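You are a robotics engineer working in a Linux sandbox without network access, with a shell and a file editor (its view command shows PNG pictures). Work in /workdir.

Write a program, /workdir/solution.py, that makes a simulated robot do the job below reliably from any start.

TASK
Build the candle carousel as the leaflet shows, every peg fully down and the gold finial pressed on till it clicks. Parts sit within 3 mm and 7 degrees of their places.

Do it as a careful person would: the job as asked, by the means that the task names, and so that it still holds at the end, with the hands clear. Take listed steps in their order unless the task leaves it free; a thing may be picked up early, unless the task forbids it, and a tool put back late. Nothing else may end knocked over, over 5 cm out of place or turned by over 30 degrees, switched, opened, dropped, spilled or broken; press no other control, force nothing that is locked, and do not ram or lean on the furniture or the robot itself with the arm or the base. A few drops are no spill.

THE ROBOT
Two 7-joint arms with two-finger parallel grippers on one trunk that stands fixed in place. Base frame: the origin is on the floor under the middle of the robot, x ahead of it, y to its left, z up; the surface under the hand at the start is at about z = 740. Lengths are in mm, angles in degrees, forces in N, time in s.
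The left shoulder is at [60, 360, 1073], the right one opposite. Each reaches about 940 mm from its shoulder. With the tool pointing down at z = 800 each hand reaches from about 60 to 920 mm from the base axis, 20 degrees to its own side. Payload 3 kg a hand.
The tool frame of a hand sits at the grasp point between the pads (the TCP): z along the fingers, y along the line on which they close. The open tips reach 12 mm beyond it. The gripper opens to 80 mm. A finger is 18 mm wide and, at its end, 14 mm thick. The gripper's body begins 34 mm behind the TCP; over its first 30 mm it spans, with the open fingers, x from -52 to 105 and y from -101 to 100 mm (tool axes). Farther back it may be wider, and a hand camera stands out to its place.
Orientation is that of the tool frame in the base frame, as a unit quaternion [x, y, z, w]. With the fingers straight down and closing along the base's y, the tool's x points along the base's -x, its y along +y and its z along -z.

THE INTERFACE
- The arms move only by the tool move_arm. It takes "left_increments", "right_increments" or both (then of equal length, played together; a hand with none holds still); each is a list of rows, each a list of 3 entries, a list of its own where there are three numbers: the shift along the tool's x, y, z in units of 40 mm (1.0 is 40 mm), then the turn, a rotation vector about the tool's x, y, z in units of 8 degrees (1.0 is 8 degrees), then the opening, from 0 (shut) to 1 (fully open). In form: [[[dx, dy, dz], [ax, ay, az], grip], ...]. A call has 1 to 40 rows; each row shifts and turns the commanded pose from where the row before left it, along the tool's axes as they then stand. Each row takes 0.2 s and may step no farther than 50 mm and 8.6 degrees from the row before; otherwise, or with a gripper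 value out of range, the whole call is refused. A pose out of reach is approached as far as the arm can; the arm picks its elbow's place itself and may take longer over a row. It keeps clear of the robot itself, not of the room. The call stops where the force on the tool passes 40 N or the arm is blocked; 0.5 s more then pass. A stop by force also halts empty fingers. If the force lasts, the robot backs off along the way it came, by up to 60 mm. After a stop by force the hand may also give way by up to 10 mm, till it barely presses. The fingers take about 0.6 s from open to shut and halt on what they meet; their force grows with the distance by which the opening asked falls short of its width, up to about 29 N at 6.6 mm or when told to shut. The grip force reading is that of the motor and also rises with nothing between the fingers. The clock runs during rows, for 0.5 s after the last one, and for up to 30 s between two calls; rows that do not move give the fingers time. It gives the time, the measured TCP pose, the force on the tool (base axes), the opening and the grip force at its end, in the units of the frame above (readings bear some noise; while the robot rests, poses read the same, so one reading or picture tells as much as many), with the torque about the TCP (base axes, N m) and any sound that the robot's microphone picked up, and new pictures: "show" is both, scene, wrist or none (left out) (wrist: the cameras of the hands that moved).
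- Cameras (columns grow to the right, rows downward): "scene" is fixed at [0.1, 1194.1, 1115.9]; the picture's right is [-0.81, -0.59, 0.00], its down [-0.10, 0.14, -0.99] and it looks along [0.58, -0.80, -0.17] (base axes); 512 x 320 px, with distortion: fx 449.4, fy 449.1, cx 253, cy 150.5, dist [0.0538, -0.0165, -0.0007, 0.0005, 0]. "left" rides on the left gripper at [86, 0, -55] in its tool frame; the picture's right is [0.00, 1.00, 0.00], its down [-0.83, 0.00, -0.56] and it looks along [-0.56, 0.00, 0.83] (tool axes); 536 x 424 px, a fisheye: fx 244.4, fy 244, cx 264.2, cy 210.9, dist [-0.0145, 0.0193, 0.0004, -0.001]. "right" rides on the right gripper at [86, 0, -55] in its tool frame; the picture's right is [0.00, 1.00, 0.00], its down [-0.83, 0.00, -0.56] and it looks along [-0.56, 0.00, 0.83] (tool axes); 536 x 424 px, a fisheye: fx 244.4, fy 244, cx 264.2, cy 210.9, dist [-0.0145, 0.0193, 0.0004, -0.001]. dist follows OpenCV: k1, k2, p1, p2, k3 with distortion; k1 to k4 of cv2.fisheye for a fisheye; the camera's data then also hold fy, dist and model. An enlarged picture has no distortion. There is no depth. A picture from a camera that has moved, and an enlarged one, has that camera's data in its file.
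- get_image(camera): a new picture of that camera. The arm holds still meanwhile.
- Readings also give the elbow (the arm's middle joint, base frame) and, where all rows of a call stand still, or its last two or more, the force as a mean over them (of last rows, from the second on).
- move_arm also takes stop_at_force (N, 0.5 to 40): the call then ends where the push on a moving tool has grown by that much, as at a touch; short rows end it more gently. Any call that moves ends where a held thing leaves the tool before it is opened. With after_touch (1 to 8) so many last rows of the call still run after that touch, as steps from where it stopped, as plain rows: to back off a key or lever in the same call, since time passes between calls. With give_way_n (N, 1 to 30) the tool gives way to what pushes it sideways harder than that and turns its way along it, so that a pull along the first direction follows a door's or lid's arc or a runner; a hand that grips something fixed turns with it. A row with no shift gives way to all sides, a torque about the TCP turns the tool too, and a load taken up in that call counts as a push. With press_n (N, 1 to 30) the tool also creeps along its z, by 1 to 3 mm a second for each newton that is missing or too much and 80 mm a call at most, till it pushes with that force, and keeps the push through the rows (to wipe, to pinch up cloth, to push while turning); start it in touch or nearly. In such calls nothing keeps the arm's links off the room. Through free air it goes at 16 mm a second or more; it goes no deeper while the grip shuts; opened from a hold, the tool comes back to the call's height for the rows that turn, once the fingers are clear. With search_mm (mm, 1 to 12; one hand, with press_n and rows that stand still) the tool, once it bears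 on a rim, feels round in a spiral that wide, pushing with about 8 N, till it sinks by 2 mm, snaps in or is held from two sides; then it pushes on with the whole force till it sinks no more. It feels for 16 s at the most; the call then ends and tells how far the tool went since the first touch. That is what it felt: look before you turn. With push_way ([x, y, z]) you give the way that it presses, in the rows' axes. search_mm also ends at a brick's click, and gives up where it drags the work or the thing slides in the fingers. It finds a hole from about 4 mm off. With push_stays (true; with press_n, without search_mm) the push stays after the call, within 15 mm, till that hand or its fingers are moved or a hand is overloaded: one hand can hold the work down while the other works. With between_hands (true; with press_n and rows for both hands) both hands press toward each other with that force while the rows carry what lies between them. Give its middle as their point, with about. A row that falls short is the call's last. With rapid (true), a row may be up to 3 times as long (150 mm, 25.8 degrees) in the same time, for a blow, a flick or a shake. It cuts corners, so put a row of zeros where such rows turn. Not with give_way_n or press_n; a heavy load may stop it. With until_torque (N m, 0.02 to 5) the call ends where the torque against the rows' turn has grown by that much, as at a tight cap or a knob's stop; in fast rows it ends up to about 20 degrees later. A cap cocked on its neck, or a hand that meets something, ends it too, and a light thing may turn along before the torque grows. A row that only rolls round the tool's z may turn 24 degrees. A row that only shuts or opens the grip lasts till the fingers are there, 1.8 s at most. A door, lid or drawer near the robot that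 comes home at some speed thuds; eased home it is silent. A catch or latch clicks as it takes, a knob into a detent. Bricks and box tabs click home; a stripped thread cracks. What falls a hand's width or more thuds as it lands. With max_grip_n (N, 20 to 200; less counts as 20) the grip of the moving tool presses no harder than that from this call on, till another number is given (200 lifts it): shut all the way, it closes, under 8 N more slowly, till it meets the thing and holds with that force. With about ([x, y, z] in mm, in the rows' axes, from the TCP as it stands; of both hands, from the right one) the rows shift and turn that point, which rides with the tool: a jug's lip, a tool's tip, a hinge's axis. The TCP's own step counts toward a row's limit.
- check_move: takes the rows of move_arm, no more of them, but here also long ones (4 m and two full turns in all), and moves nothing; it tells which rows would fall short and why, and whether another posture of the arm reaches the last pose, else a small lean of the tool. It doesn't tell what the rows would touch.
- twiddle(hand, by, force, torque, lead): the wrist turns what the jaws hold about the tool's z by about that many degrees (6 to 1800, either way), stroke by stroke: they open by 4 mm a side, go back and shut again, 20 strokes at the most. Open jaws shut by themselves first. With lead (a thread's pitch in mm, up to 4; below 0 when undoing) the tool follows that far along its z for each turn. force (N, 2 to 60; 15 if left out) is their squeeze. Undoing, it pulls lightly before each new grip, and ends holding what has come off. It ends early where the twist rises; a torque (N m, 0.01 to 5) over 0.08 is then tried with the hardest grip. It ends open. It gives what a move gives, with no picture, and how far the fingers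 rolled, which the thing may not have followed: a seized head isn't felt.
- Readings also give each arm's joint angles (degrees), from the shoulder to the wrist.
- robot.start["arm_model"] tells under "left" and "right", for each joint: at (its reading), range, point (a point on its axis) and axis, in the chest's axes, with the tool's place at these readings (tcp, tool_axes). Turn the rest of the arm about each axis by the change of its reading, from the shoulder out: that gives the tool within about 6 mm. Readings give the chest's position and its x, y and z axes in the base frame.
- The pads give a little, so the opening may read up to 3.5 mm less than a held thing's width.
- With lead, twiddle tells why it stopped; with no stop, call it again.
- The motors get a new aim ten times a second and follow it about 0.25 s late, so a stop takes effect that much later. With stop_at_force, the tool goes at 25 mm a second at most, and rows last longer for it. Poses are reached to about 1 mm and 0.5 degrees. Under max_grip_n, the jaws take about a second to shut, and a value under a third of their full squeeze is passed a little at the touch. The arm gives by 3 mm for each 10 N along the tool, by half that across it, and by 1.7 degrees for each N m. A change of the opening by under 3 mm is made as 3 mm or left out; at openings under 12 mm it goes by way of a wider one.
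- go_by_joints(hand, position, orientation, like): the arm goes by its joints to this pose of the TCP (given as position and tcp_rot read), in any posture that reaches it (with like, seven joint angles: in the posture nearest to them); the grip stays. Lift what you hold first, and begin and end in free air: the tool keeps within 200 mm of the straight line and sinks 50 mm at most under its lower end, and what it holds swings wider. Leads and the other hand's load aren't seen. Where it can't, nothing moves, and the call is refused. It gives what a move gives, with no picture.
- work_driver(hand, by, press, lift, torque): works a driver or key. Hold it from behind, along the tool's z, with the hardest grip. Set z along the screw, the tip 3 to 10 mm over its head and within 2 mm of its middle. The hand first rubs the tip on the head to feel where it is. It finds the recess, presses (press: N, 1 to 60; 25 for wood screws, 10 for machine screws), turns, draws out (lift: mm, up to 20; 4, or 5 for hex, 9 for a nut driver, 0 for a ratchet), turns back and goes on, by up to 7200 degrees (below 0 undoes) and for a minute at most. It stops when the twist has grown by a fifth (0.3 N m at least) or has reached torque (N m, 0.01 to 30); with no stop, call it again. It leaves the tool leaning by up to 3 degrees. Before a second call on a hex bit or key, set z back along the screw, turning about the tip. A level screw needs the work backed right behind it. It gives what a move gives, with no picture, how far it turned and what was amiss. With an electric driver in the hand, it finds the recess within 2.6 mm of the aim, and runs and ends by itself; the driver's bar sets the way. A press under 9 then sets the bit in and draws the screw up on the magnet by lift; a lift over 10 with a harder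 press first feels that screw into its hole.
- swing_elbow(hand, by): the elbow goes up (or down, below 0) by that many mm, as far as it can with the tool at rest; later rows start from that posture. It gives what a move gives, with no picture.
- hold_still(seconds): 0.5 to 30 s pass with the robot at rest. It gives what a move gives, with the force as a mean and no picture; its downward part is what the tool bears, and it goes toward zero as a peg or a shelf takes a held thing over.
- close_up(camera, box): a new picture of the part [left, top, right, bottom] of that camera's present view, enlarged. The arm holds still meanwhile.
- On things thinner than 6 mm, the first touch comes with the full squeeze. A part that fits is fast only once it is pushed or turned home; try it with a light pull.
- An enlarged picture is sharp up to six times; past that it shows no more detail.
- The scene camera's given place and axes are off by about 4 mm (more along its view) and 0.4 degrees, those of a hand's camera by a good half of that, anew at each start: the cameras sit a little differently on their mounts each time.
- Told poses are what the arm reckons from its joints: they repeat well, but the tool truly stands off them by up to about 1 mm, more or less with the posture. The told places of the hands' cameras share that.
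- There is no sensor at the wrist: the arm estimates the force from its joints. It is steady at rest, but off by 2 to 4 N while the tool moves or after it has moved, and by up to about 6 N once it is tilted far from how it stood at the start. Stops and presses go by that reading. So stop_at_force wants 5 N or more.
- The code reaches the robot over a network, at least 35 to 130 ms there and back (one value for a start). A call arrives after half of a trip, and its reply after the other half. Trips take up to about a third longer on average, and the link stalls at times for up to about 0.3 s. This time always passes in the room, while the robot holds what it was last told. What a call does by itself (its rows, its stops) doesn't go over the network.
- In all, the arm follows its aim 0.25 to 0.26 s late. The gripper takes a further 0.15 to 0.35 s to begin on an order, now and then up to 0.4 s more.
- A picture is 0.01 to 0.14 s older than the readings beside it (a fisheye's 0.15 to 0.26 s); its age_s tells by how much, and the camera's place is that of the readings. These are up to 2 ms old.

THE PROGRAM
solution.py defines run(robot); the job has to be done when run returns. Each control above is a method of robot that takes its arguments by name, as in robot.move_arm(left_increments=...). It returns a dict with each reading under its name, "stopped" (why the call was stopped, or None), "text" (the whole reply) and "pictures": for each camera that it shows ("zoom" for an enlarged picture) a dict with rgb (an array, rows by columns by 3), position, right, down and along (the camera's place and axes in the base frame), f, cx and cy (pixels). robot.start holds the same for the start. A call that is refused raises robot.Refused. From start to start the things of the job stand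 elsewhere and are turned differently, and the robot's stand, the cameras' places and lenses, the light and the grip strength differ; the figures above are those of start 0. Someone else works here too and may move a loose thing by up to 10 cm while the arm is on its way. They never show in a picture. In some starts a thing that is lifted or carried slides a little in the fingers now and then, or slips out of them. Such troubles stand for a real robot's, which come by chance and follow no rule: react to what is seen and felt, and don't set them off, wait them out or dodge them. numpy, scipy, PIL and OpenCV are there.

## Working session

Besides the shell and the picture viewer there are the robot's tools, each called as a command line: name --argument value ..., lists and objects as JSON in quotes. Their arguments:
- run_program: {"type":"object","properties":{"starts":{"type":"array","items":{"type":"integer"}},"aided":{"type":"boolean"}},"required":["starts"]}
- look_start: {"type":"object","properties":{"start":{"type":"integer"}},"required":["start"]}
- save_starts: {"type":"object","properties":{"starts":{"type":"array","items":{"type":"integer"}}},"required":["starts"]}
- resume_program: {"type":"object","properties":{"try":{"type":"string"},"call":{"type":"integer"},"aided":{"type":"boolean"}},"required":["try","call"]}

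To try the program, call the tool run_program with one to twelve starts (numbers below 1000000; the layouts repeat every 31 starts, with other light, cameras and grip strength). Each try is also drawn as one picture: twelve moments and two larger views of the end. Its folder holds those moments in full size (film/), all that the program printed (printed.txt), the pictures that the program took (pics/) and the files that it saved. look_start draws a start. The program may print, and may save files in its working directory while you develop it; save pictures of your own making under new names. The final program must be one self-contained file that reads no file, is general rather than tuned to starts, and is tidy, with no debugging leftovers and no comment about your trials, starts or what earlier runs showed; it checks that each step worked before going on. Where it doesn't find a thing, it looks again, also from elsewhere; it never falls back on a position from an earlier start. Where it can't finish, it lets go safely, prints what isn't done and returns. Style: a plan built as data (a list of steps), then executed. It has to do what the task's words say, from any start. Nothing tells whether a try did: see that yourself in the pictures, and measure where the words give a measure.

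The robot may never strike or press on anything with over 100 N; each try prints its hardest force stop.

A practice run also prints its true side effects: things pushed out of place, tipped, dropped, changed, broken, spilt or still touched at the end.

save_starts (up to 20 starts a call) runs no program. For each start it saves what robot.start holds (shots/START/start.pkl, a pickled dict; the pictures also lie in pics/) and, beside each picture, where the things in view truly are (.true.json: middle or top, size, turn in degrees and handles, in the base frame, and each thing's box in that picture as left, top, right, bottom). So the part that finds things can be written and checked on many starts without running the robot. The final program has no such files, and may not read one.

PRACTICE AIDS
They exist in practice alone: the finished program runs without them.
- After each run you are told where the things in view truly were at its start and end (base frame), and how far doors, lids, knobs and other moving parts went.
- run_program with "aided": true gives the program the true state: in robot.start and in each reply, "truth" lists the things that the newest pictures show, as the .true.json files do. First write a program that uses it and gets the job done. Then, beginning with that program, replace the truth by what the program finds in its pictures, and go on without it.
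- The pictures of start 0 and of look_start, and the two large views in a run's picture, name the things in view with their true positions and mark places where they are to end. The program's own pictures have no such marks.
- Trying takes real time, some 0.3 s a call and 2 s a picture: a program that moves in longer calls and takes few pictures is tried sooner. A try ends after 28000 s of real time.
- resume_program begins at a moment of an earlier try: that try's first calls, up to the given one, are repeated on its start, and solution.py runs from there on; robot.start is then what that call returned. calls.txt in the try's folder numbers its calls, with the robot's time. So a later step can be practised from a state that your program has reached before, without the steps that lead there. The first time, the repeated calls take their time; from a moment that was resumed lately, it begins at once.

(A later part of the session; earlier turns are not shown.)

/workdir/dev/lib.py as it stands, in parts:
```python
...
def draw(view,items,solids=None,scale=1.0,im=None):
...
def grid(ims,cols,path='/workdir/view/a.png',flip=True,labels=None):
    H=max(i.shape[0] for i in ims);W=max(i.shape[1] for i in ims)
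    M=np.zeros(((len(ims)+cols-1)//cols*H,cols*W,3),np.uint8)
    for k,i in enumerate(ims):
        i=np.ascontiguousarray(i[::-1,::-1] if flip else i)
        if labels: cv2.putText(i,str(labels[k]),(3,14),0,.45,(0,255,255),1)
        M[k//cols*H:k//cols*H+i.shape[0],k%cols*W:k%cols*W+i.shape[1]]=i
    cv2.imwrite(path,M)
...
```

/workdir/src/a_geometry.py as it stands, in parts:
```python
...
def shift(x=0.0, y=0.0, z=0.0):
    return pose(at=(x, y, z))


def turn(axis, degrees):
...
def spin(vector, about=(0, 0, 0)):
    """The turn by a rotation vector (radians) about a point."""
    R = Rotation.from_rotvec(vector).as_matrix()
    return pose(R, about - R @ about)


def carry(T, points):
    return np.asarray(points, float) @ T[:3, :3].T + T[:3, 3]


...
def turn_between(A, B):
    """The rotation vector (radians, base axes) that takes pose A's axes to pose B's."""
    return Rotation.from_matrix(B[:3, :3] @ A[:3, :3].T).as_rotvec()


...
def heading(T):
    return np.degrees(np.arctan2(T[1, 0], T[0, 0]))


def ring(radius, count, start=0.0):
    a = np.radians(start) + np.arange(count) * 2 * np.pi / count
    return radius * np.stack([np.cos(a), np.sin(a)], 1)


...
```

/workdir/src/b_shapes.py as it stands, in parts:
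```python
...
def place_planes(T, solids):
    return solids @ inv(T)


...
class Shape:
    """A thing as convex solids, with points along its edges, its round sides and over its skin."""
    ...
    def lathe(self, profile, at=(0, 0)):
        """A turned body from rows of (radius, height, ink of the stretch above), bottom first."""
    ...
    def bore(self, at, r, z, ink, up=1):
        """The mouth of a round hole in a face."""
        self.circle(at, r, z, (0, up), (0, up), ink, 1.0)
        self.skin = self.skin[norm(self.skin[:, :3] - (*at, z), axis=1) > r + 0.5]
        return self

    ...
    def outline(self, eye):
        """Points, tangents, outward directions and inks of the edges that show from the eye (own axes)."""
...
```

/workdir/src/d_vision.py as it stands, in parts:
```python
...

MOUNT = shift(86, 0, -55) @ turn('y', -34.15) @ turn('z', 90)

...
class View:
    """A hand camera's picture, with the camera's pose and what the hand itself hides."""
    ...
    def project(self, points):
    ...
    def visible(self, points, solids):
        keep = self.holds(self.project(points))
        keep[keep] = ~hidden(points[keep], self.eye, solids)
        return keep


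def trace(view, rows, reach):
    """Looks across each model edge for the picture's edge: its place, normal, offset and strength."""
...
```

```bash
cd /workdir; sed -i 's/MOUNT = shift(86, 0, -55)/MOUNT = shift(85.7, 0, -55)/' src/a_geometry.py src/d_vision.py; cat >> src/d_vision.py <<'E'


def edges_in(view, shape, T, solids):
    """The model's edge points that the view can see, in the view's frame."""
    rows = shape.outline(carry(inv(T), view.eye))
    rows = rows[::1 + len(rows) // 900]
    rows[:, :3], rows[:, 3:6], rows[:, 6:9] = carry(T, rows[:, :3]), rows[:, 3:6] @ T[:3, :3].T, rows[:, 6:9] @ T[:3, :3].T
    return rows[view.visible(rows[:, :3], np.concatenate([place_planes(T, shape.solids), solids]))]


def fit(shape, start, views, reaches, slack, blockers=lambda view: np.zeros((0, FACES, 4))):
    """The pose at which the model's edges lie on the pictures' edges; slack is its spread round start (mm, degrees)."""
    T, middle = start.copy(), shape.skin[:, :3].mean(0)
    prior = np.diag(1 / (np.array(slack, float) * (1, 1, 1, *[np.pi / 180] * 3)) ** 2)
    for reach in reaches:
        matches = []
        for view in views:
            rows = edges_in(view, shape, T, blockers(view))
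            if len(rows) > 5:
                scale = view.scale(carry(T, middle))
                spot, across, _, strength = trace(view, rows, max(reach * scale, 1.0))
                matches.append((view, carry(inv(T), rows[:, :3]), spot, across, strength, max(reach * scale / 2, 0.6)))
        for _ in range(3):
            pivot = carry(T, middle)
            H = prior.copy()
            pull = prior @ np.concatenate([carry(start, middle) - pivot, turn_between(T, start)])
            for view, points, spot, across, strength, spread in matches:
                P = carry(T, points)
                uv = view.project(P)
                slope = np.sum((view.project(P + 0.01 * np.eye(3)[:, None]) - uv) * across, 2).T / 0.01
                J = np.hstack([slope, np.cross(P - pivot, slope)])
                miss = np.sum((spot - uv) * across, 1)
                weight = strength / (1 + (miss / spread) ** 2) ** 2 / (2 * spread) ** 2
                H += J.T @ (J * weight[:, None])
                pull += J.T @ (miss * weight)
            step = np.linalg.solve(H, pull)
            T = shift(*step[:3]) @ spin(step[3:], pivot) @ T
    return T
E
cat > dev/ba.py <<'E'
# offline: refine shape parameters together with one pose per group of views
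from scipy.optimize import least_squares
from scipy.spatial import cKDTree
def bundle(build,p,groups,free=None,reaches=(1.5,1,.6,.4,.25,.15),psig=1.0,slack=(5,5,5,5,5,5),blockers=lambda v:np.zeros((0,FACES,4))):
    """groups: list of [T, views]"""
    p=dict(p); names=list(free or p); p0=dict(p)
    for reach in reaches:
        sh=build(**p); mid=sh.skin[:,:3].mean(0); n=len(names); N=n+6*len(groups)
        H=np.zeros((N,N)); g=np.zeros(N); res=[]
        H[:n,:n]+=np.eye(n)/psig**2; g[:n]+=[(p0[k]-p[k])/psig**2 for k in names]
        pert=[build(**{**p,k:p[k]+1e-3}) for k in names]
        for gi,G in enumerate(groups):
            T,views=G; piv=carry(T,mid); sl=slice(n+6*gi,n+6*gi+6)
            H[sl,sl]+=np.diag(1/(np.array(slack)*(1,1,1,*[np.pi/180]*3))**2)
            for v in views:
                rows=edges_in(v,sh,T,blockers(v))
                if len(rows)<6: continue
                sc=v.scale(piv); spot,ac,off,st=trace(v,rows,max(reach*sc,1)); sp=max(reach*sc/2,.6)
                P=rows[:,:3]; uv=v.project(P)
                slope=np.sum((v.project(P+0.01*np.eye(3)[:,None])-uv)*ac,2).T/0.01
                J=np.zeros((len(P),N)); J[:,sl]=np.hstack([slope,np.cross(P-piv,slope)])
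                for k,s2 in enumerate(pert):
                    Q=carry(T,s2.outline(carry(inv(T),v.eye))[:,:3]); d,i=cKDTree(Q).query(P)
                    J[:,k]=np.sum((Q[i]-P)*slope,1)/1e-3*(d<.02)
                w=st/(1+(off/sp)**2)**2/(2*sp)**2
                H+=J.T@(J*w[:,None]); g+=J.T@(off*w); res.append((np.median(np.abs(off[st>.3]))/sc,(st*(np.abs(off)<max(1,.2*sc))).mean()))
        s=np.linalg.solve(H,g)
        for k,nm in enumerate(names): p[nm]+=s[k]
        for gi,G in enumerate(groups):
            d=s[n+6*gi:n+6*gi+6]; G[0]=shift(*d[:3])@spin(d[3:],carry(G[0],mid))@G[0]
    sd=np.sqrt(np.diag(inv(H)))
    print('  '.join('%s=%.2f(%.2f)'%(k,p[k],sd[i]) for i,k in enumerate(names))); print('res',np.array(res).T)
    return p
def loadpic(path):
    p=json.load(open(path[:-4]+'.json')); p['rgb']=cv2.imread(path)[...,::-1].copy()
    for k in ('position','right','down','along'): p[k]=np.array(p[k])
    return p
E
cat > dev/m2.py <<'E'
exec(open('dev/lib.py').read());exec(open('dev/ba.py').read())
o=pickle.load(open('runs/009_start3/parts.pkl','rb'))
def plinth(R=92,h=22,rh=4.3,Rh=66,rc=3.3,Rc=72,ro=10,ri=6.6,hc=33,Rf=95):
    s=Shape(1.5).lathe([(Rf,0,RED),(Rf,3,RED),(R,6,RED),(R,h,WOOD)]).bore((0,0),rc,h,WOOD)
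    for a in ring(Rh,3): s.bore(a,rh,h,WOOD)
    for a in ring(Rc,3,60): s.lathe([(ro,h,GOLD),(ro,hc,GOLD)],a).bore(a,ri,hc,GOLD)
    return s
V=[View(o['plinth',k][0],MOUNT,80) for k in range(5)]
p=dict(R=92,h=22,rh=4.3,Rh=66,rc=3.3,Rc=72,ro=10,ri=6.6,hc=33,Rf=95)
T=shift(764,139,740)@turn('z',5)
G=[[T,V]]
p=bundle(plinth,p,G,free=['R','rh','Rh','rc','Rc','ro','ri','hc'],reaches=(5,4,3,2,2,1.5,1,1,.6),psig=3); print(G[0][0])
G=[[G[0][0],[v]] for v in V]
p=bundle(plinth,p,G,free=['R','rh','rc','Rc','ro','ri','hc'],reaches=(1,.6,.6,.4,.3,.3),psig=3)
for T,v in G: print(carry(T,(0,0,p['h'])),heading(T),T[:2,2]*57.3)
grid([draw(v[0],[(plinth(**p),T)]) for T,v in G[:3]],3)
E
python3 dev/m2.py
```

```text
R=92.48(0.08)  rh=3.01(0.28)  Rh=66.80(0.37)  rc=4.09(0.37)  Rc=73.46(0.11)  ro=9.35(0.08)  ri=7.19(0.12)  hc=34.06(0.20)
res [[0.7  0.51 0.97 0.99 1.29]
 [0.3  0.42 0.27 0.19 0.14]]
[[  1.    -0.08   0.   763.63]
 [  0.08   1.     0.01 137.82]
 [ -0.    -0.01   1.   738.75]
 [  0.     0.     0.     1.  ]]
R=92.40(0.10)  rh=3.02(0.21)  rc=4.11(0.48)  Rc=73.58(0.12)  ro=9.41(0.09)  ri=7.28(0.11)  hc=33.92(0.21)
res [[0.71 0.42 0.64 0.63 1.11]
 [0.34 0.43 0.37 0.33 0.2 ]]
[763.36 138.04 761.  ] 4.847739224085043 [-0.    1.31]
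[763.75 137.95 760.76] 4.675824217560625 [0.05 0.83]
[763.47 137.92 761.5 ] 4.580984136537504 [-1.2  0.6]
[763.54 138.36 760.96] 4.263402613178727 [1.69 0.6 ]
[763.55 138.6  761.66] 4.493130243263729 [ 0.85 -0.47]
```

View /workdir/view/a.png

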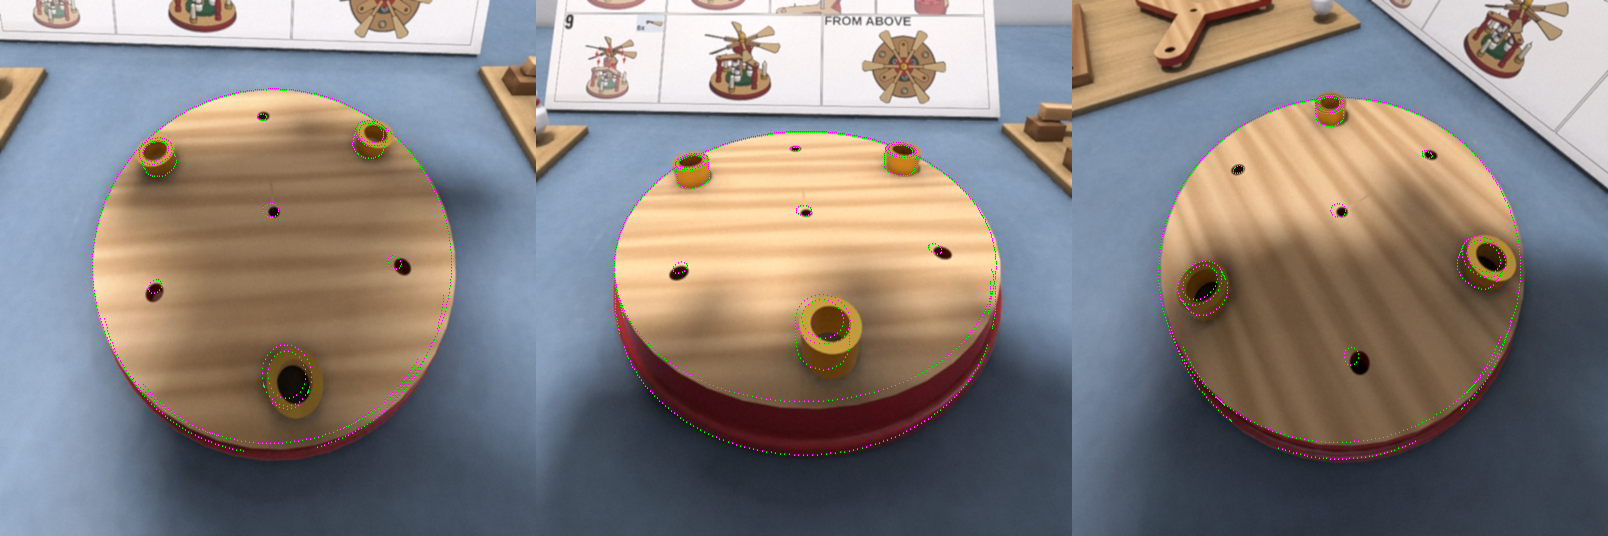

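```bash
cd /workdir; ls -la . src dev runs; cat src/*.py
```

```text
.:
total 48
drwxr-xr-x  9 agent agent 4096 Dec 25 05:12 .
drwxr-xr-x 22 root  root  4096 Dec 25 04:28 ..
drwxr-xr-x  2 agent agent 4096 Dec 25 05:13 dev
drwxr-xr-x  2 agent agent 4096 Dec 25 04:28 pics
drwxr-xr-x 15 agent agent 4096 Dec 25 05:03 runs
drwxr-xr-x 33 agent agent 4096 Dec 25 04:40 shots
-rw-r--r--  1 agent agent 6375 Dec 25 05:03 solution.py
drwxr-xr-x  2 agent agent 4096 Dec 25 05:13 src
drwxr-xr-x  3 agent agent 4096 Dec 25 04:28 start0
drwxr-xr-x  2 agent agent 4096 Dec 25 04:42 view

dev:
total 64
drwxr-xr-x 2 agent agent  4096 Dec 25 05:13 .
drwxr-xr-x 9 agent agent  4096 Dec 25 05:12 ..
-rw-r--r-- 1 agent agent  2235 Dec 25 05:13 ba.py
-rw-r--r-- 1 agent agent  2827 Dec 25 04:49 base.py
-rw-r--r-- 1 agent agent  3548 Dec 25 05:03 e1.py
-rw-r--r-- 1 agent agent   645 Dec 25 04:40 lay.py
-rw-r--r-- 1 agent agent 18824 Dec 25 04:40 lay.txt
-rw-r--r-- 1 agent agent  1238 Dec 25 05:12 lib.py
-rw-r--r-- 1 agent agent  1604 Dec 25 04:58 m1.py
-rw-r--r-- 1 agent agent   960 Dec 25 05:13 m2.py
-rw-r--r-- 1 agent agent   716 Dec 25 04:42 mont.py
-rw-r--r-- 1 agent agent  1122 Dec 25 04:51 ortho.py

runs:
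total 60
drwxr-xr-x 15 agent agent 4096 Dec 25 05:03 .
drwxr-xr-x  9 agent agent 4096 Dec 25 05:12 ..
drwxr-xr-x  3 agent agent 4096 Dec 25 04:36 002_start1
drwxr-xr-x  4 agent agent 4096 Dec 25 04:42 004_start0
drwxr-xr-x  4 agent agent 4096 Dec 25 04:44 005_start0
drwxr-xr-x  4 agent agent 4096 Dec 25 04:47 006_start0
drwxr-xr-x  4 agent agent 4096 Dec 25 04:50 007_start0
drwxr-xr-x  4 agent agent 4096 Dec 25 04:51 007_start1
drwxr-xr-x  4 agent agent 4096 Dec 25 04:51 007_start2
drwxr-xr-x  4 agent agent 4096 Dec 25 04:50 007_start3
drwxr-xr-x  4 agent agent 4096 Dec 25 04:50 007_start4
drwxr-xr-x  4 agent agent 4096 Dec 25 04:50 007_start5
drwxr-xr-x  4 agent agent 4096 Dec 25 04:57 008_start0
drwxr-xr-x  4 agent agent 4096 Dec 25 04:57 008_start3
drwxr-xr-x  4 agent agent 4096 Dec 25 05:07 009_start3

src:
total 28
drwxr-xr-x 2 agent agent 4096 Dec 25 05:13 .
drwxr-xr-x 9 agent agent 4096 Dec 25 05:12 ..
-rw-r--r-- 1 agent agent 2124 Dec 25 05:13 a_geometry.py
-rw-r--r-- 1 agent agent 7206 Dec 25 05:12 b_shapes.py
-rw-r--r-- 1 agent agent 5779 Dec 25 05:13 d_vision.py
"""Builds the candle carousel: finds each part with the hand cameras, plans a grasp, sets it in and checks it."""
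from dataclasses import dataclass, field

import cv2
import numpy as np
from numpy.linalg import inv, norm
from scipy.spatial import ConvexHull
from scipy.spatial.transform import Rotation

# ---------------------------------------------------------------- geometry (4 x 4 poses, mm, degrees)

UP = np.array([0.0, 0.0, 1.0])


def pose(rot=None, at=(0, 0, 0)):
    T = np.eye(4)
    if rot is not None:
        T[:3, :3] = rot
    T[:3, 3] = at
    return T


def shift(x=0.0, y=0.0, z=0.0):
    return pose(at=(x, y, z))


def turn(axis, degrees):
    i = 'xyz'.index(axis)
    j, k = (i + 1) % 3, (i + 2) % 3
    T = np.eye(4)
    T[j, j] = T[k, k] = np.cos(np.radians(degrees))
    T[k, j] = np.sin(np.radians(degrees))
    T[j, k] = -T[k, j]
    return T


def spin(vector, about=(0, 0, 0)):
    """The turn by a rotation vector (radians) about a point."""
    R = Rotation.from_rotvec(vector).as_matrix()
    return pose(R, about - R @ about)


def carry(T, points):
    return np.asarray(points, float) @ T[:3, :3].T + T[:3, 3]


def unit(v):
    return v / np.maximum(norm(v, axis=-1, keepdims=True), 1e-9)


def angle(a, b):
    return np.degrees(np.arccos(np.clip(np.sum(unit(a) * unit(b), -1), -1, 1)))


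def turn_between(A, B):
    """The rotation vector (radians, base axes) that takes pose A's axes to pose B's."""
    return Rotation.from_matrix(B[:3, :3] @ A[:3, :3].T).as_rotvec()


def swing(a, b):
    """The smallest rotation vector that takes direction a to direction b."""
    return unit(np.cross(a, b)) * np.radians(angle(a, b))


def heading(T):
    return np.degrees(np.arctan2(T[1, 0], T[0, 0]))


def ring(radius, count, start=0.0):
    a = np.radians(start) + np.arange(count) * 2 * np.pi / count
    return radius * np.stack([np.cos(a), np.sin(a)], 1)


def corners(x, y, z):
    return np.array([(a, b, c) for a in x for b in y for c in z], float)


def prism(outline, z0, z1):
    return np.array([(x, y, z) for z in (z0, z1) for x, y in outline], float)


DOWN = turn('y', 180)


# ---------------------------------------------------------------- models of the parts

INKS = ('wood', 'pale', 'red', 'green', 'gold', 'white', 'black', 'steel')
WOOD, PALE, RED, GREEN, GOLD, WHITE, BLACK, STEEL = range(len(INKS))
FACES = 18


def planes_of(points):
    """The faces of a convex solid as FACES rows of [normal, offset], negative inside."""
    planes = ConvexHull(points).equations
    planes = planes[np.unique(planes.round(4) + 0.0, axis=0, return_index=True)[1]]
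    return planes[np.arange(FACES) % len(planes)]


def place_planes(T, solids):
    return solids @ inv(T)


def hidden(points, eye, solids):
    """Which of the points some solid hides from the eye."""
    if not len(points) or not len(solids):
        return np.zeros(len(points), bool)
    at_eye = (solids[..., :3] @ eye + solids[..., 3] + 0.12).astype(np.float32)[..., None]
    rate = solids[..., :3].astype(np.float32) @ (points - eye).T.astype(np.float32)
    rate[np.abs(rate) < 1e-6] = 1e-6
    t = -at_eye / rate
    enter = np.where(rate < 0, t, 0).max(1)
    leave = np.where(rate > 0, t, 1).min(1)
    return (enter < leave).any(0)


class Shape:
    """A thing as convex solids, with points along its edges, its round sides and over its skin."""

    def __init__(self, step=1.5):
        self.step = step
        self.solids = np.zeros((0, FACES, 4))
        self.edges = np.zeros((0, 14))    # point, tangent, two face normals, ink, shows from any side
        self.sides = np.zeros((0, 6))     # axis x and y, height, radius, slope, ink
        self.skin = np.zeros((0, 7))      # point, normal, ink

    def add(self, name, *columns):
        count = len(columns[0])
        columns = [np.broadcast_to(c, (count, np.shape(c)[-1] if np.ndim(c) else 1)) for c in columns]
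        setattr(self, name, np.vstack([getattr(self, name), np.hstack(columns)]))

    def spaced(self, length, step):
        count = max(1, round(length / step))
        return ((np.arange(count) + 0.5) / count)[:, None]

    def circle(self, at, r, z, n1, n2, ink, shows):
        way = ring(1, max(14, round(2 * np.pi * r / self.step)))
        zero = np.zeros((len(way), 1))
        normals = [np.hstack([way * n[0], zero + n[1]]) for n in (n1, n2)]
        self.add('edges', np.hstack([at + way * r, zero + z]), np.hstack([way[:, ::-1] * (-1, 1), zero]),
                 *normals, ink, shows)

    def lathe(self, profile, at=(0, 0)):
        """A turned body from rows of (radius, height, ink of the stretch above), bottom first."""
        rows = [(0, *profile[0][1:])] + list(profile) + [(0, *profile[-1][1:])]
        last = None
        for (r0, z0, ink), (r1, z1, _) in zip(rows, rows[1:]):
            n = unit(np.array([z1 - z0, r0 - r1], float))
            if last:
                self.circle(at, r0, z0, last[0], n, ink, float(last[1] != ink or last[0] @ n < 0.6))
            last = n, ink
            for t in self.spaced(np.hypot(r1 - r0, z1 - z0), 2 * self.step)[:, 0]:
                r, z = r0 + t * (r1 - r0), z0 + t * (z1 - z0)
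                way = ring(1, max(6, round(np.pi * r / self.step)))
                zero = np.zeros((len(way), 1))
                self.add('skin', np.hstack([at + way * r, zero + z]), np.hstack([way * n[0], zero + n[1]]), ink)
            if z1 > z0:
                t = self.spaced(z1 - z0, self.step)
                self.add('sides', t * 0 + at, z0 + t * (z1 - z0), r0 + t * (r1 - r0), (r0 - r1) / (z1 - z0), ink)
                points = np.vstack([prism(at + ring(r, 16), z, z)[:16] for r, z in ((r0, z0), (r1, z1))])
                self.solids = np.concatenate([self.solids, [planes_of(points)]])
        return self

    def bore(self, at, r, z, ink, up=1):
        """The mouth of a round hole in a face."""
        self.circle(at, r, z, (0, up), (0, up), ink, 1.0)
        self.skin = self.skin[norm(self.skin[:, :3] - (*at, z), axis=1) > r + 0.5]
        return self

    def slot(self, outline, z, ink):
        """The mouth of a many-sided hole in a top face."""
        outline = prism(outline, z, z)[:len(outline)]
        for a, b in zip(outline, np.roll(outline, 1, 0)):
            self.add('edges', a + self.spaced(norm(b - a), self.step) * (b - a), unit(b - a), UP, UP, ink, 1.0)
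        self.skin = self.skin[norm(self.skin[:, :3] - outline.mean(0), axis=1) > 5]
        return self

    def block(self, points, ink, flank=None):
        """A convex body; flank is the ink of its upright faces."""
        hull = ConvexHull(points)
        normals = hull.equations[:, :3]
        for i, face in enumerate(hull.simplices):
            for k, j in enumerate(hull.neighbors[i]):
                a, b = points[np.delete(face, k)]
                bend = normals[i] @ normals[j]
                if i < j and bend < 0.9999:
                    t = self.spaced(norm(b - a), self.step)
                    self.add('edges', a + t * (b - a), unit(b - a), normals[i], normals[j], ink, float(bend < 0.6))
        planes = planes_of(points)
        for plane in np.unique(planes, axis=0):
            n, on = plane[:3], points[np.abs(points @ plane[:3] + plane[3]) < 1e-3]
            u = unit(on[norm(on - on[0], axis=1).argsort()[1]] - on[0])
            axes = np.array([u, np.cross(n, u)])
            flat = (on - on[0]) @ axes.T
            a, b = [lo + self.spaced(hi - lo, 2 * self.step) * (hi - lo) for lo, hi in zip(flat.min(0), flat.max(0))]
            grid = on[0] + (a[:, None] * axes[0] + b[None] * axes[1]).reshape(-1, 3)
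            grid = grid[(grid @ planes[:, :3].T + planes[:, 3]).max(1) < 1e-3]
            self.add('skin', grid, n, ink if flank is None or abs(n[2]) > 0.5 else flank)
        self.solids = np.concatenate([self.solids, [planes]])
        return self

    def inside(self, points):
        return ((self.solids[..., :3] @ points.T + self.solids[..., 3:]).max(1) < -0.01).any(0)

    def joined(self):
        """Drops the edges and the skin that lie in the joints between blocks."""
        point, step = self.edges[:, :3], 0.2 * (self.edges[:, 6:9] - self.edges[:, 9:12])
        self.edges = self.edges[~(self.inside(point + step) | self.inside(point - step))]
        self.skin = self.skin[~self.inside(self.skin[:, :3] + 0.2 * self.skin[:, 3:6])]
        return self

    def outline(self, eye):
        """Points, tangents, outward directions and inks of the edges that show from the eye (own axes)."""
        e = self.edges
        sight = unit(eye - e[:, :3])
        a, b = np.sum(sight * e[:, 6:9], 1), np.sum(sight * e[:, 9:12], 1)
        rim = a * b < 0
        keep = (rim | (e[:, 13] > 0)) & (np.maximum(a, b) > 0.05)
        rows = [np.hstack([e[:, :6], (e[:, 6:9] + e[:, 9:12]) * rim[:, None], e[:, 12:13]])[keep]]
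        x, y, z, r, slope, ink = self.sides.T
        reach = (r - slope * (eye[2] - z)) / np.maximum(np.hypot(eye[0] - x, eye[1] - y), 1e-6)
        for side in (-1, 1):
            a = np.arctan2(eye[1] - y, eye[0] - x) + side * np.arccos(np.clip(reach, -1, 1))
            c, s = np.cos(a), np.sin(a)
            row = np.stack([x + r * c, y + r * s, z, -slope * c, -slope * s, z * 0 + 1, c, s, slope, ink], 1)
            rows.append(row[np.abs(reach) < 0.95])
        return np.vstack(rows)


# ---------------------------------------------------------------- pictures

MOUNT = shift(85.7, 0, -55) @ turn('y', -34.15) @ turn('z', 90)


def chroma(rgb):
    """Log brightness and two log colour ratios; shadows change the first alone."""
    r, g, b = cv2.split(np.log(rgb.astype(np.float32) + 10))
    return cv2.merge([(r + g + b) / 3, r - g, b - g])


def sample(image, uv):
    uv = np.ascontiguousarray(uv, np.float32)
    flat = uv.reshape(-1, uv.shape[-2], 2)
    out = cv2.remap(image, flat, None, cv2.INTER_LINEAR, borderMode=cv2.BORDER_REPLICATE)
    return out.reshape(uv.shape[:-1] + image.shape[2:])


class View:
    """A hand camera's picture, with the camera's pose and what the hand itself hides."""

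    def __init__(self, picture, mount, width, cast=(0, 0, 0)):
        axes = np.column_stack([picture['right'], picture['down'], picture['along']])
        self.tool = pose(Rotation.from_matrix(axes).as_matrix(), picture['position']) @ inv(MOUNT)
        self.T = self.tool @ mount
        self.eye = self.T[:3, 3]
        self.picture, self.width, self.f = picture, width, picture['f']
        self.size = np.array(picture['rgb'].shape[1::-1])
        self.colour = chroma(picture['rgb']) - np.float32(cast)
        self.blurred, self.painted = {}, None

    def project(self, points):
        p = (np.asarray(points, float) - self.eye) @ self.T[:3, :3]
        pic = self.picture
        if pic.get('model') == 'fisheye':
            r = np.hypot(p[..., 0], p[..., 1]) + 1e-9
            t = np.arctan2(r, p[..., 2])
            scale = t * (1 + sum(k * t ** (2 * i + 2) for i, k in enumerate(pic['dist']))) / r
        else:
            scale = 1 / np.maximum(p[..., 2], 1e-3)
        return p[..., :2] * scale[..., None] * (pic['f'], pic.get('fy', pic['f'])) + (pic['cx'], pic['cy'])

    def holds(self, uv, margin=3):
        return ((uv > margin) & (uv < self.size - 1 - margin)).all(-1)

    def scale(self, point):
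        """Pixels to the millimetre at a point."""
        return self.f / max((point - self.eye) @ self.T[:3, 2], 0.5 * norm(point - self.eye))

    def level(self, blur):
        blur = round(2 * np.log2(max(blur, 0.7))) / 2
        if blur not in self.blurred:
            self.blurred[blur] = cv2.GaussianBlur(self.colour, (0, 0), 2 ** blur) * np.float32((1, 1.5, 1.5))
        return self.blurred[blur]

    def visible(self, points, solids):
        keep = self.holds(self.project(points))
        keep[keep] = ~hidden(points[keep], self.eye, solids)
        return keep


def trace(view, rows, reach):
    """Looks across each model edge for the picture's edge: its place, normal, offset and strength."""
    uv = view.project(rows[:, :3])
    along = unit(view.project(rows[:, :3] + 0.1 * rows[:, 3:6]) - uv)
    across = along[:, ::-1] * (-1, 1)
    step = max(0.7, reach / 5)
    s = np.arange(-12, 13) * step
    grid = uv[:, None] + s[None, :, None] * across[:, None]
    image = view.level(0.7 * step)
    lines = [sample(image, grid + k * 1.5 * step * along[:, None]) for k in (-1, 0, 1)]
    mean = sum(lines) / 3
    change = norm(mean[:, 2:] - mean[:, :-2], axis=2)
    slant = norm(lines[2] - lines[0], axis=2)[:, 1:-1] / 1.5
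    left, mid, right = change[:, :-2], change[:, 1:-1], change[:, 2:]
    clean = np.maximum(mid - slant[:, 1:-1], 0) * (mid >= left) * (mid > right)
    strength = clean ** 2 / (clean ** 2 + 0.06 ** 2)
    offset = s[2:-2] + step * 0.5 * (left - right) / np.minimum(left - 2 * mid + right, -1e-6) * (clean > 0)
    best = (strength * np.exp(-0.5 * (offset / reach) ** 2)).argmax(1)
    pick = np.arange(len(uv)), best
    return uv + offset[pick][:, None] * across, across, offset[pick], strength[pick]


def edges_in(view, shape, T, solids):
    """The model's edge points that the view can see, in the view's frame."""
    rows = shape.outline(carry(inv(T), view.eye))
    rows = rows[::1 + len(rows) // 900]
    rows[:, :3], rows[:, 3:6], rows[:, 6:9] = carry(T, rows[:, :3]), rows[:, 3:6] @ T[:3, :3].T, rows[:, 6:9] @ T[:3, :3].T
    return rows[view.visible(rows[:, :3], np.concatenate([place_planes(T, shape.solids), solids]))]


def fit(shape, start, views, reaches, slack, blockers=lambda view: np.zeros((0, FACES, 4))):
    """The pose at which the model's edges lie on the pictures' edges; slack is its spread round start (mm, degrees)."""
    T, middle = start.copy(), shape.skin[:, :3].mean(0)
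    prior = np.diag(1 / (np.array(slack, float) * (1, 1, 1, *[np.pi / 180] * 3)) ** 2)
    for reach in reaches:
        matches = []
        for view in views:
            rows = edges_in(view, shape, T, blockers(view))
            if len(rows) > 5:
                scale = view.scale(carry(T, middle))
                spot, across, _, strength = trace(view, rows, max(reach * scale, 1.0))
                matches.append((view, carry(inv(T), rows[:, :3]), spot, across, strength, max(reach * scale / 2, 0.6)))
        for _ in range(3):
            pivot = carry(T, middle)
            H = prior.copy()
            pull = prior @ np.concatenate([carry(start, middle) - pivot, turn_between(T, start)])
            for view, points, spot, across, strength, spread in matches:
                P = carry(T, points)
                uv = view.project(P)
                slope = np.sum((view.project(P + 0.01 * np.eye(3)[:, None]) - uv) * across, 2).T / 0.01
                J = np.hstack([slope, np.cross(P - pivot, slope)])
                miss = np.sum((spot - uv) * across, 1)
                weight = strength / (1 + (miss / spread) ** 2) ** 2 / (2 * spread) ** 2
                H += J.T @ (J * weight[:, None])
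                pull += J.T @ (miss * weight)
            step = np.linalg.solve(H, pull)
            T = shift(*step[:3]) @ spin(step[3:], pivot) @ T
    return T
```

```bash
cd /workdir; cat dev/base.py dev/lib.py dev/ba.py dev/m2.py
```

```text
import numpy as np, cv2, time, pickle, json
from scipy.spatial.transform import Rotation as Rot

DOWN = np.diag([-1.0, 1.0, -1.0])

def rz(a): return Rot.from_euler('z', a, degrees=True).as_matrix()
def ry(a): return Rot.from_euler('y', a, degrees=True).as_matrix()
def rx(a): return Rot.from_euler('x', a, degrees=True).as_matrix()

class Bot:
    def __init__(s, robot):
        s.r = robot; s.last = robot.start
        s.grip = {h: robot.start[h + '_width'] / 80 for h in ('left', 'right')}
    def pose(s, h):
        return np.array(s.last[h + '_position'], float), Rot.from_quat(s.last[h + '_tcp_rot']).as_matrix()
    def rows(s, p0, R0, p1, R1, g, step=45, turn=8):
        rv = Rot.from_matrix(R0.T @ R1).as_rotvec(degrees=True)
        n = int(max(1, np.ceil(np.linalg.norm(p1 - p0) / step), np.ceil(np.linalg.norm(rv) / turn)))
        out = []; R = R0
        for i in range(n):
            out.append([list(R.T @ (p1 - p0) / n / 40), list(rv / n / 8), float(g)])
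            R = R @ Rot.from_rotvec(rv / n, degrees=True).as_matrix()
        return out
    def go(s, h, p, R=None, g=None, step=45, **kw):
        p0, R0 = s.pose(h)
        if R is None: R = R0
        if g is not None: s.grip[h] = g
        rows = s.rows(p0, R0, np.array(p, float), R, min(1, s.grip[h]), step)
        while rows:
            s.last = s.r.move_arm(**{h + '_increments': rows[:40]}, **kw); rows = rows[40:]
        return s.last

def project(pic, P):
    P = np.atleast_2d(np.asarray(P, float)) - pic['position']
    x, y, z = P @ pic['right'], P @ pic['down'], P @ pic['along']
    fy = pic.get('fy', pic['f'])
    if pic.get('model') == 'fisheye':
        r = np.hypot(x, y) + 1e-9; t = np.arctan2(r, z); k = pic['dist']
        td = t * (1 + k[0]*t**2 + k[1]*t**4 + k[2]*t**6 + k[3]*t**8)
        u, v = td * x / r, td * y / r
    else:
        u, v = x / z, y / z
        if pic.get('model') == 'radial':
            k1, k2, p1, p2, k3 = pic['dist']; r2 = u*u + v*v; s = 1 + k1*r2 + k2*r2*r2 + k3*r2**3
            u, v = u*s + 2*p1*u*v + p2*(r2 + 2*u*u), v*s + p1*(r2 + 2*v*v) + 2*p2*u*v
    return np.stack([pic['cx'] + pic['f']*u, pic['cy'] + fy*v], -1)

def zoom_at(robot, cam, pic, P, size):
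    u, v = project(pic, P)[0]
    d = np.linalg.norm(np.array(P) - pic['position'])
    h = size / d * pic['f'] / 2
    H, W = pic['rgb'].shape[:2]
    box = [int(max(0, u - h)), int(max(0, v - h)), int(min(W, u + h)), int(min(H, v + h))]
    return robot.close_up(camera=cam, box=box)['pictures']['zoom']

def zoom_pts(robot, cam, pic, pts):
    uv = project(pic, pts); H, W = pic['rgb'].shape[:2]
    lo, hi = uv.min(0), uv.max(0)
    box = [int(max(0, lo[0])), int(max(0, lo[1])), int(min(W, hi[0] + 1)), int(min(H, hi[1] + 1))]
    return robot.close_up(camera=cam, box=box)['pictures']['zoom']
CAM = np.array([86., 0, -55])
import glob,pickle,json,sys,time
for _f in sorted(glob.glob('/workdir/src/[a-y]_*.py')):
    exec(compile(open(_f).read(),_f,'exec'))
def draw(view,items,solids=None,scale=1.0,im=None):
    if im is None: im=cv2.resize(np.ascontiguousarray(view.picture['rgb'][...,::-1]),None,fx=scale,fy=scale,interpolation=cv2.INTER_CUBIC)
    for shape,T in items:
        rows=shape.outline(carry(inv(T),view.eye)); P=carry(T,rows[:,:3])
        S=place_planes(T,shape.solids)
        if solids is not None: S=np.concatenate([S,solids])
        for u in view.project(P[view.visible(P,S)]):
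            q=((u+.5)*scale-.5).round().astype(int); im[q[1],q[0]]=(0,255,0); im[min(q[1]+1,im.shape[0]-1),q[0]]=(255,0,255)
    return im
def grid(ims,cols,path='/workdir/view/a.png',flip=True,labels=None):
    H=max(i.shape[0] for i in ims);W=max(i.shape[1] for i in ims)
    M=np.zeros(((len(ims)+cols-1)//cols*H,cols*W,3),np.uint8)
    for k,i in enumerate(ims):
        i=np.ascontiguousarray(i[::-1,::-1] if flip else i)
        if labels: cv2.putText(i,str(labels[k]),(3,14),0,.45,(0,255,255),1)
        M[k//cols*H:k//cols*H+i.shape[0],k%cols*W:k%cols*W+i.shape[1]]=i
    cv2.imwrite(path,M)
np.set_printoptions(precision=2,suppress=True,linewidth=150)
# offline: refine shape parameters together with one pose per group of views
from scipy.optimize import least_squares
from scipy.spatial import cKDTree
def bundle(build,p,groups,free=None,reaches=(1.5,1,.6,.4,.25,.15),psig=1.0,slack=(5,5,5,5,5,5),blockers=lambda v:np.zeros((0,FACES,4))):
    """groups: list of [T, views]"""
    p=dict(p); names=list(free or p); p0=dict(p)
    for reach in reaches:
        sh=build(**p); mid=sh.skin[:,:3].mean(0); n=len(names); N=n+6*len(groups)
        H=np.zeros((N,N)); g=np.zeros(N); res=[]
        H[:n,:n]+=np.eye(n)/psig**2; g[:n]+=[(p0[k]-p[k])/psig**2 for k in names]
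        pert=[build(**{**p,k:p[k]+1e-3}) for k in names]
        for gi,G in enumerate(groups):
            T,views=G; piv=carry(T,mid); sl=slice(n+6*gi,n+6*gi+6)
            H[sl,sl]+=np.diag(1/(np.array(slack)*(1,1,1,*[np.pi/180]*3))**2)
            for v in views:
                rows=edges_in(v,sh,T,blockers(v))
                if len(rows)<6: continue
                sc=v.scale(piv); spot,ac,off,st=trace(v,rows,max(reach*sc,1)); sp=max(reach*sc/2,.6)
                P=rows[:,:3]; uv=v.project(P)
                slope=np.sum((v.project(P+0.01*np.eye(3)[:,None])-uv)*ac,2).T/0.01
                J=np.zeros((len(P),N)); J[:,sl]=np.hstack([slope,np.cross(P-piv,slope)])
                for k,s2 in enumerate(pert):
                    Q=carry(T,s2.outline(carry(inv(T),v.eye))[:,:3]); d,i=cKDTree(Q).query(P)
                    J[:,k]=np.sum((Q[i]-P)*slope,1)/1e-3*(d<.02)
                w=st/(1+(off/sp)**2)**2/(2*sp)**2
                H+=J.T@(J*w[:,None]); g+=J.T@(off*w); res.append((np.median(np.abs(off[st>.3]))/sc,(st*(np.abs(off)<max(1,.2*sc))).mean()))
        s=np.linalg.solve(H,g)
        for k,nm in enumerate(names): p[nm]+=s[k]
        for gi,G in enumerate(groups):
            d=s[n+6*gi:n+6*gi+6]; G[0]=shift(*d[:3])@spin(d[3:],carry(G[0],mid))@G[0]
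    sd=np.sqrt(np.diag(inv(H)))
    print('  '.join('%s=%.2f(%.2f)'%(k,p[k],sd[i]) for i,k in enumerate(names))); print('res',np.array(res).T)
    return p
def loadpic(path):
    p=json.load(open(path[:-4]+'.json')); p['rgb']=cv2.imread(path)[...,::-1].copy()
    for k in ('position','right','down','along'): p[k]=np.array(p[k])
    return p
exec(open('dev/lib.py').read());exec(open('dev/ba.py').read())
o=pickle.load(open('runs/009_start3/parts.pkl','rb'))
def plinth(R=92,h=22,rh=4.3,Rh=66,rc=3.3,Rc=72,ro=10,ri=6.6,hc=33,Rf=95):
    s=Shape(1.5).lathe([(Rf,0,RED),(Rf,3,RED),(R,6,RED),(R,h,WOOD)]).bore((0,0),rc,h,WOOD)
    for a in ring(Rh,3): s.bore(a,rh,h,WOOD)
    for a in ring(Rc,3,60): s.lathe([(ro,h,GOLD),(ro,hc,GOLD)],a).bore(a,ri,hc,GOLD)
    return s
V=[View(o['plinth',k][0],MOUNT,80) for k in range(5)]
p=dict(R=92,h=22,rh=4.3,Rh=66,rc=3.3,Rc=72,ro=10,ri=6.6,hc=33,Rf=95)
T=shift(764,139,740)@turn('z',5)
G=[[T,V]]
p=bundle(plinth,p,G,free=['R','rh','Rh','rc','Rc','ro','ri','hc'],reaches=(5,4,3,2,2,1.5,1,1,.6),psig=3); print(G[0][0])
G=[[G[0][0],[v]] for v in V]
p=bundle(plinth,p,G,free=['R','rh','rc','Rc','ro','ri','hc'],reaches=(1,.6,.6,.4,.3,.3),psig=3)
for T,v in G: print(carry(T,(0,0,p['h'])),heading(T),T[:2,2]*57.3)
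grid([draw(v[0],[(plinth(**p),T)]) for T,v in G[:3]],3)
```

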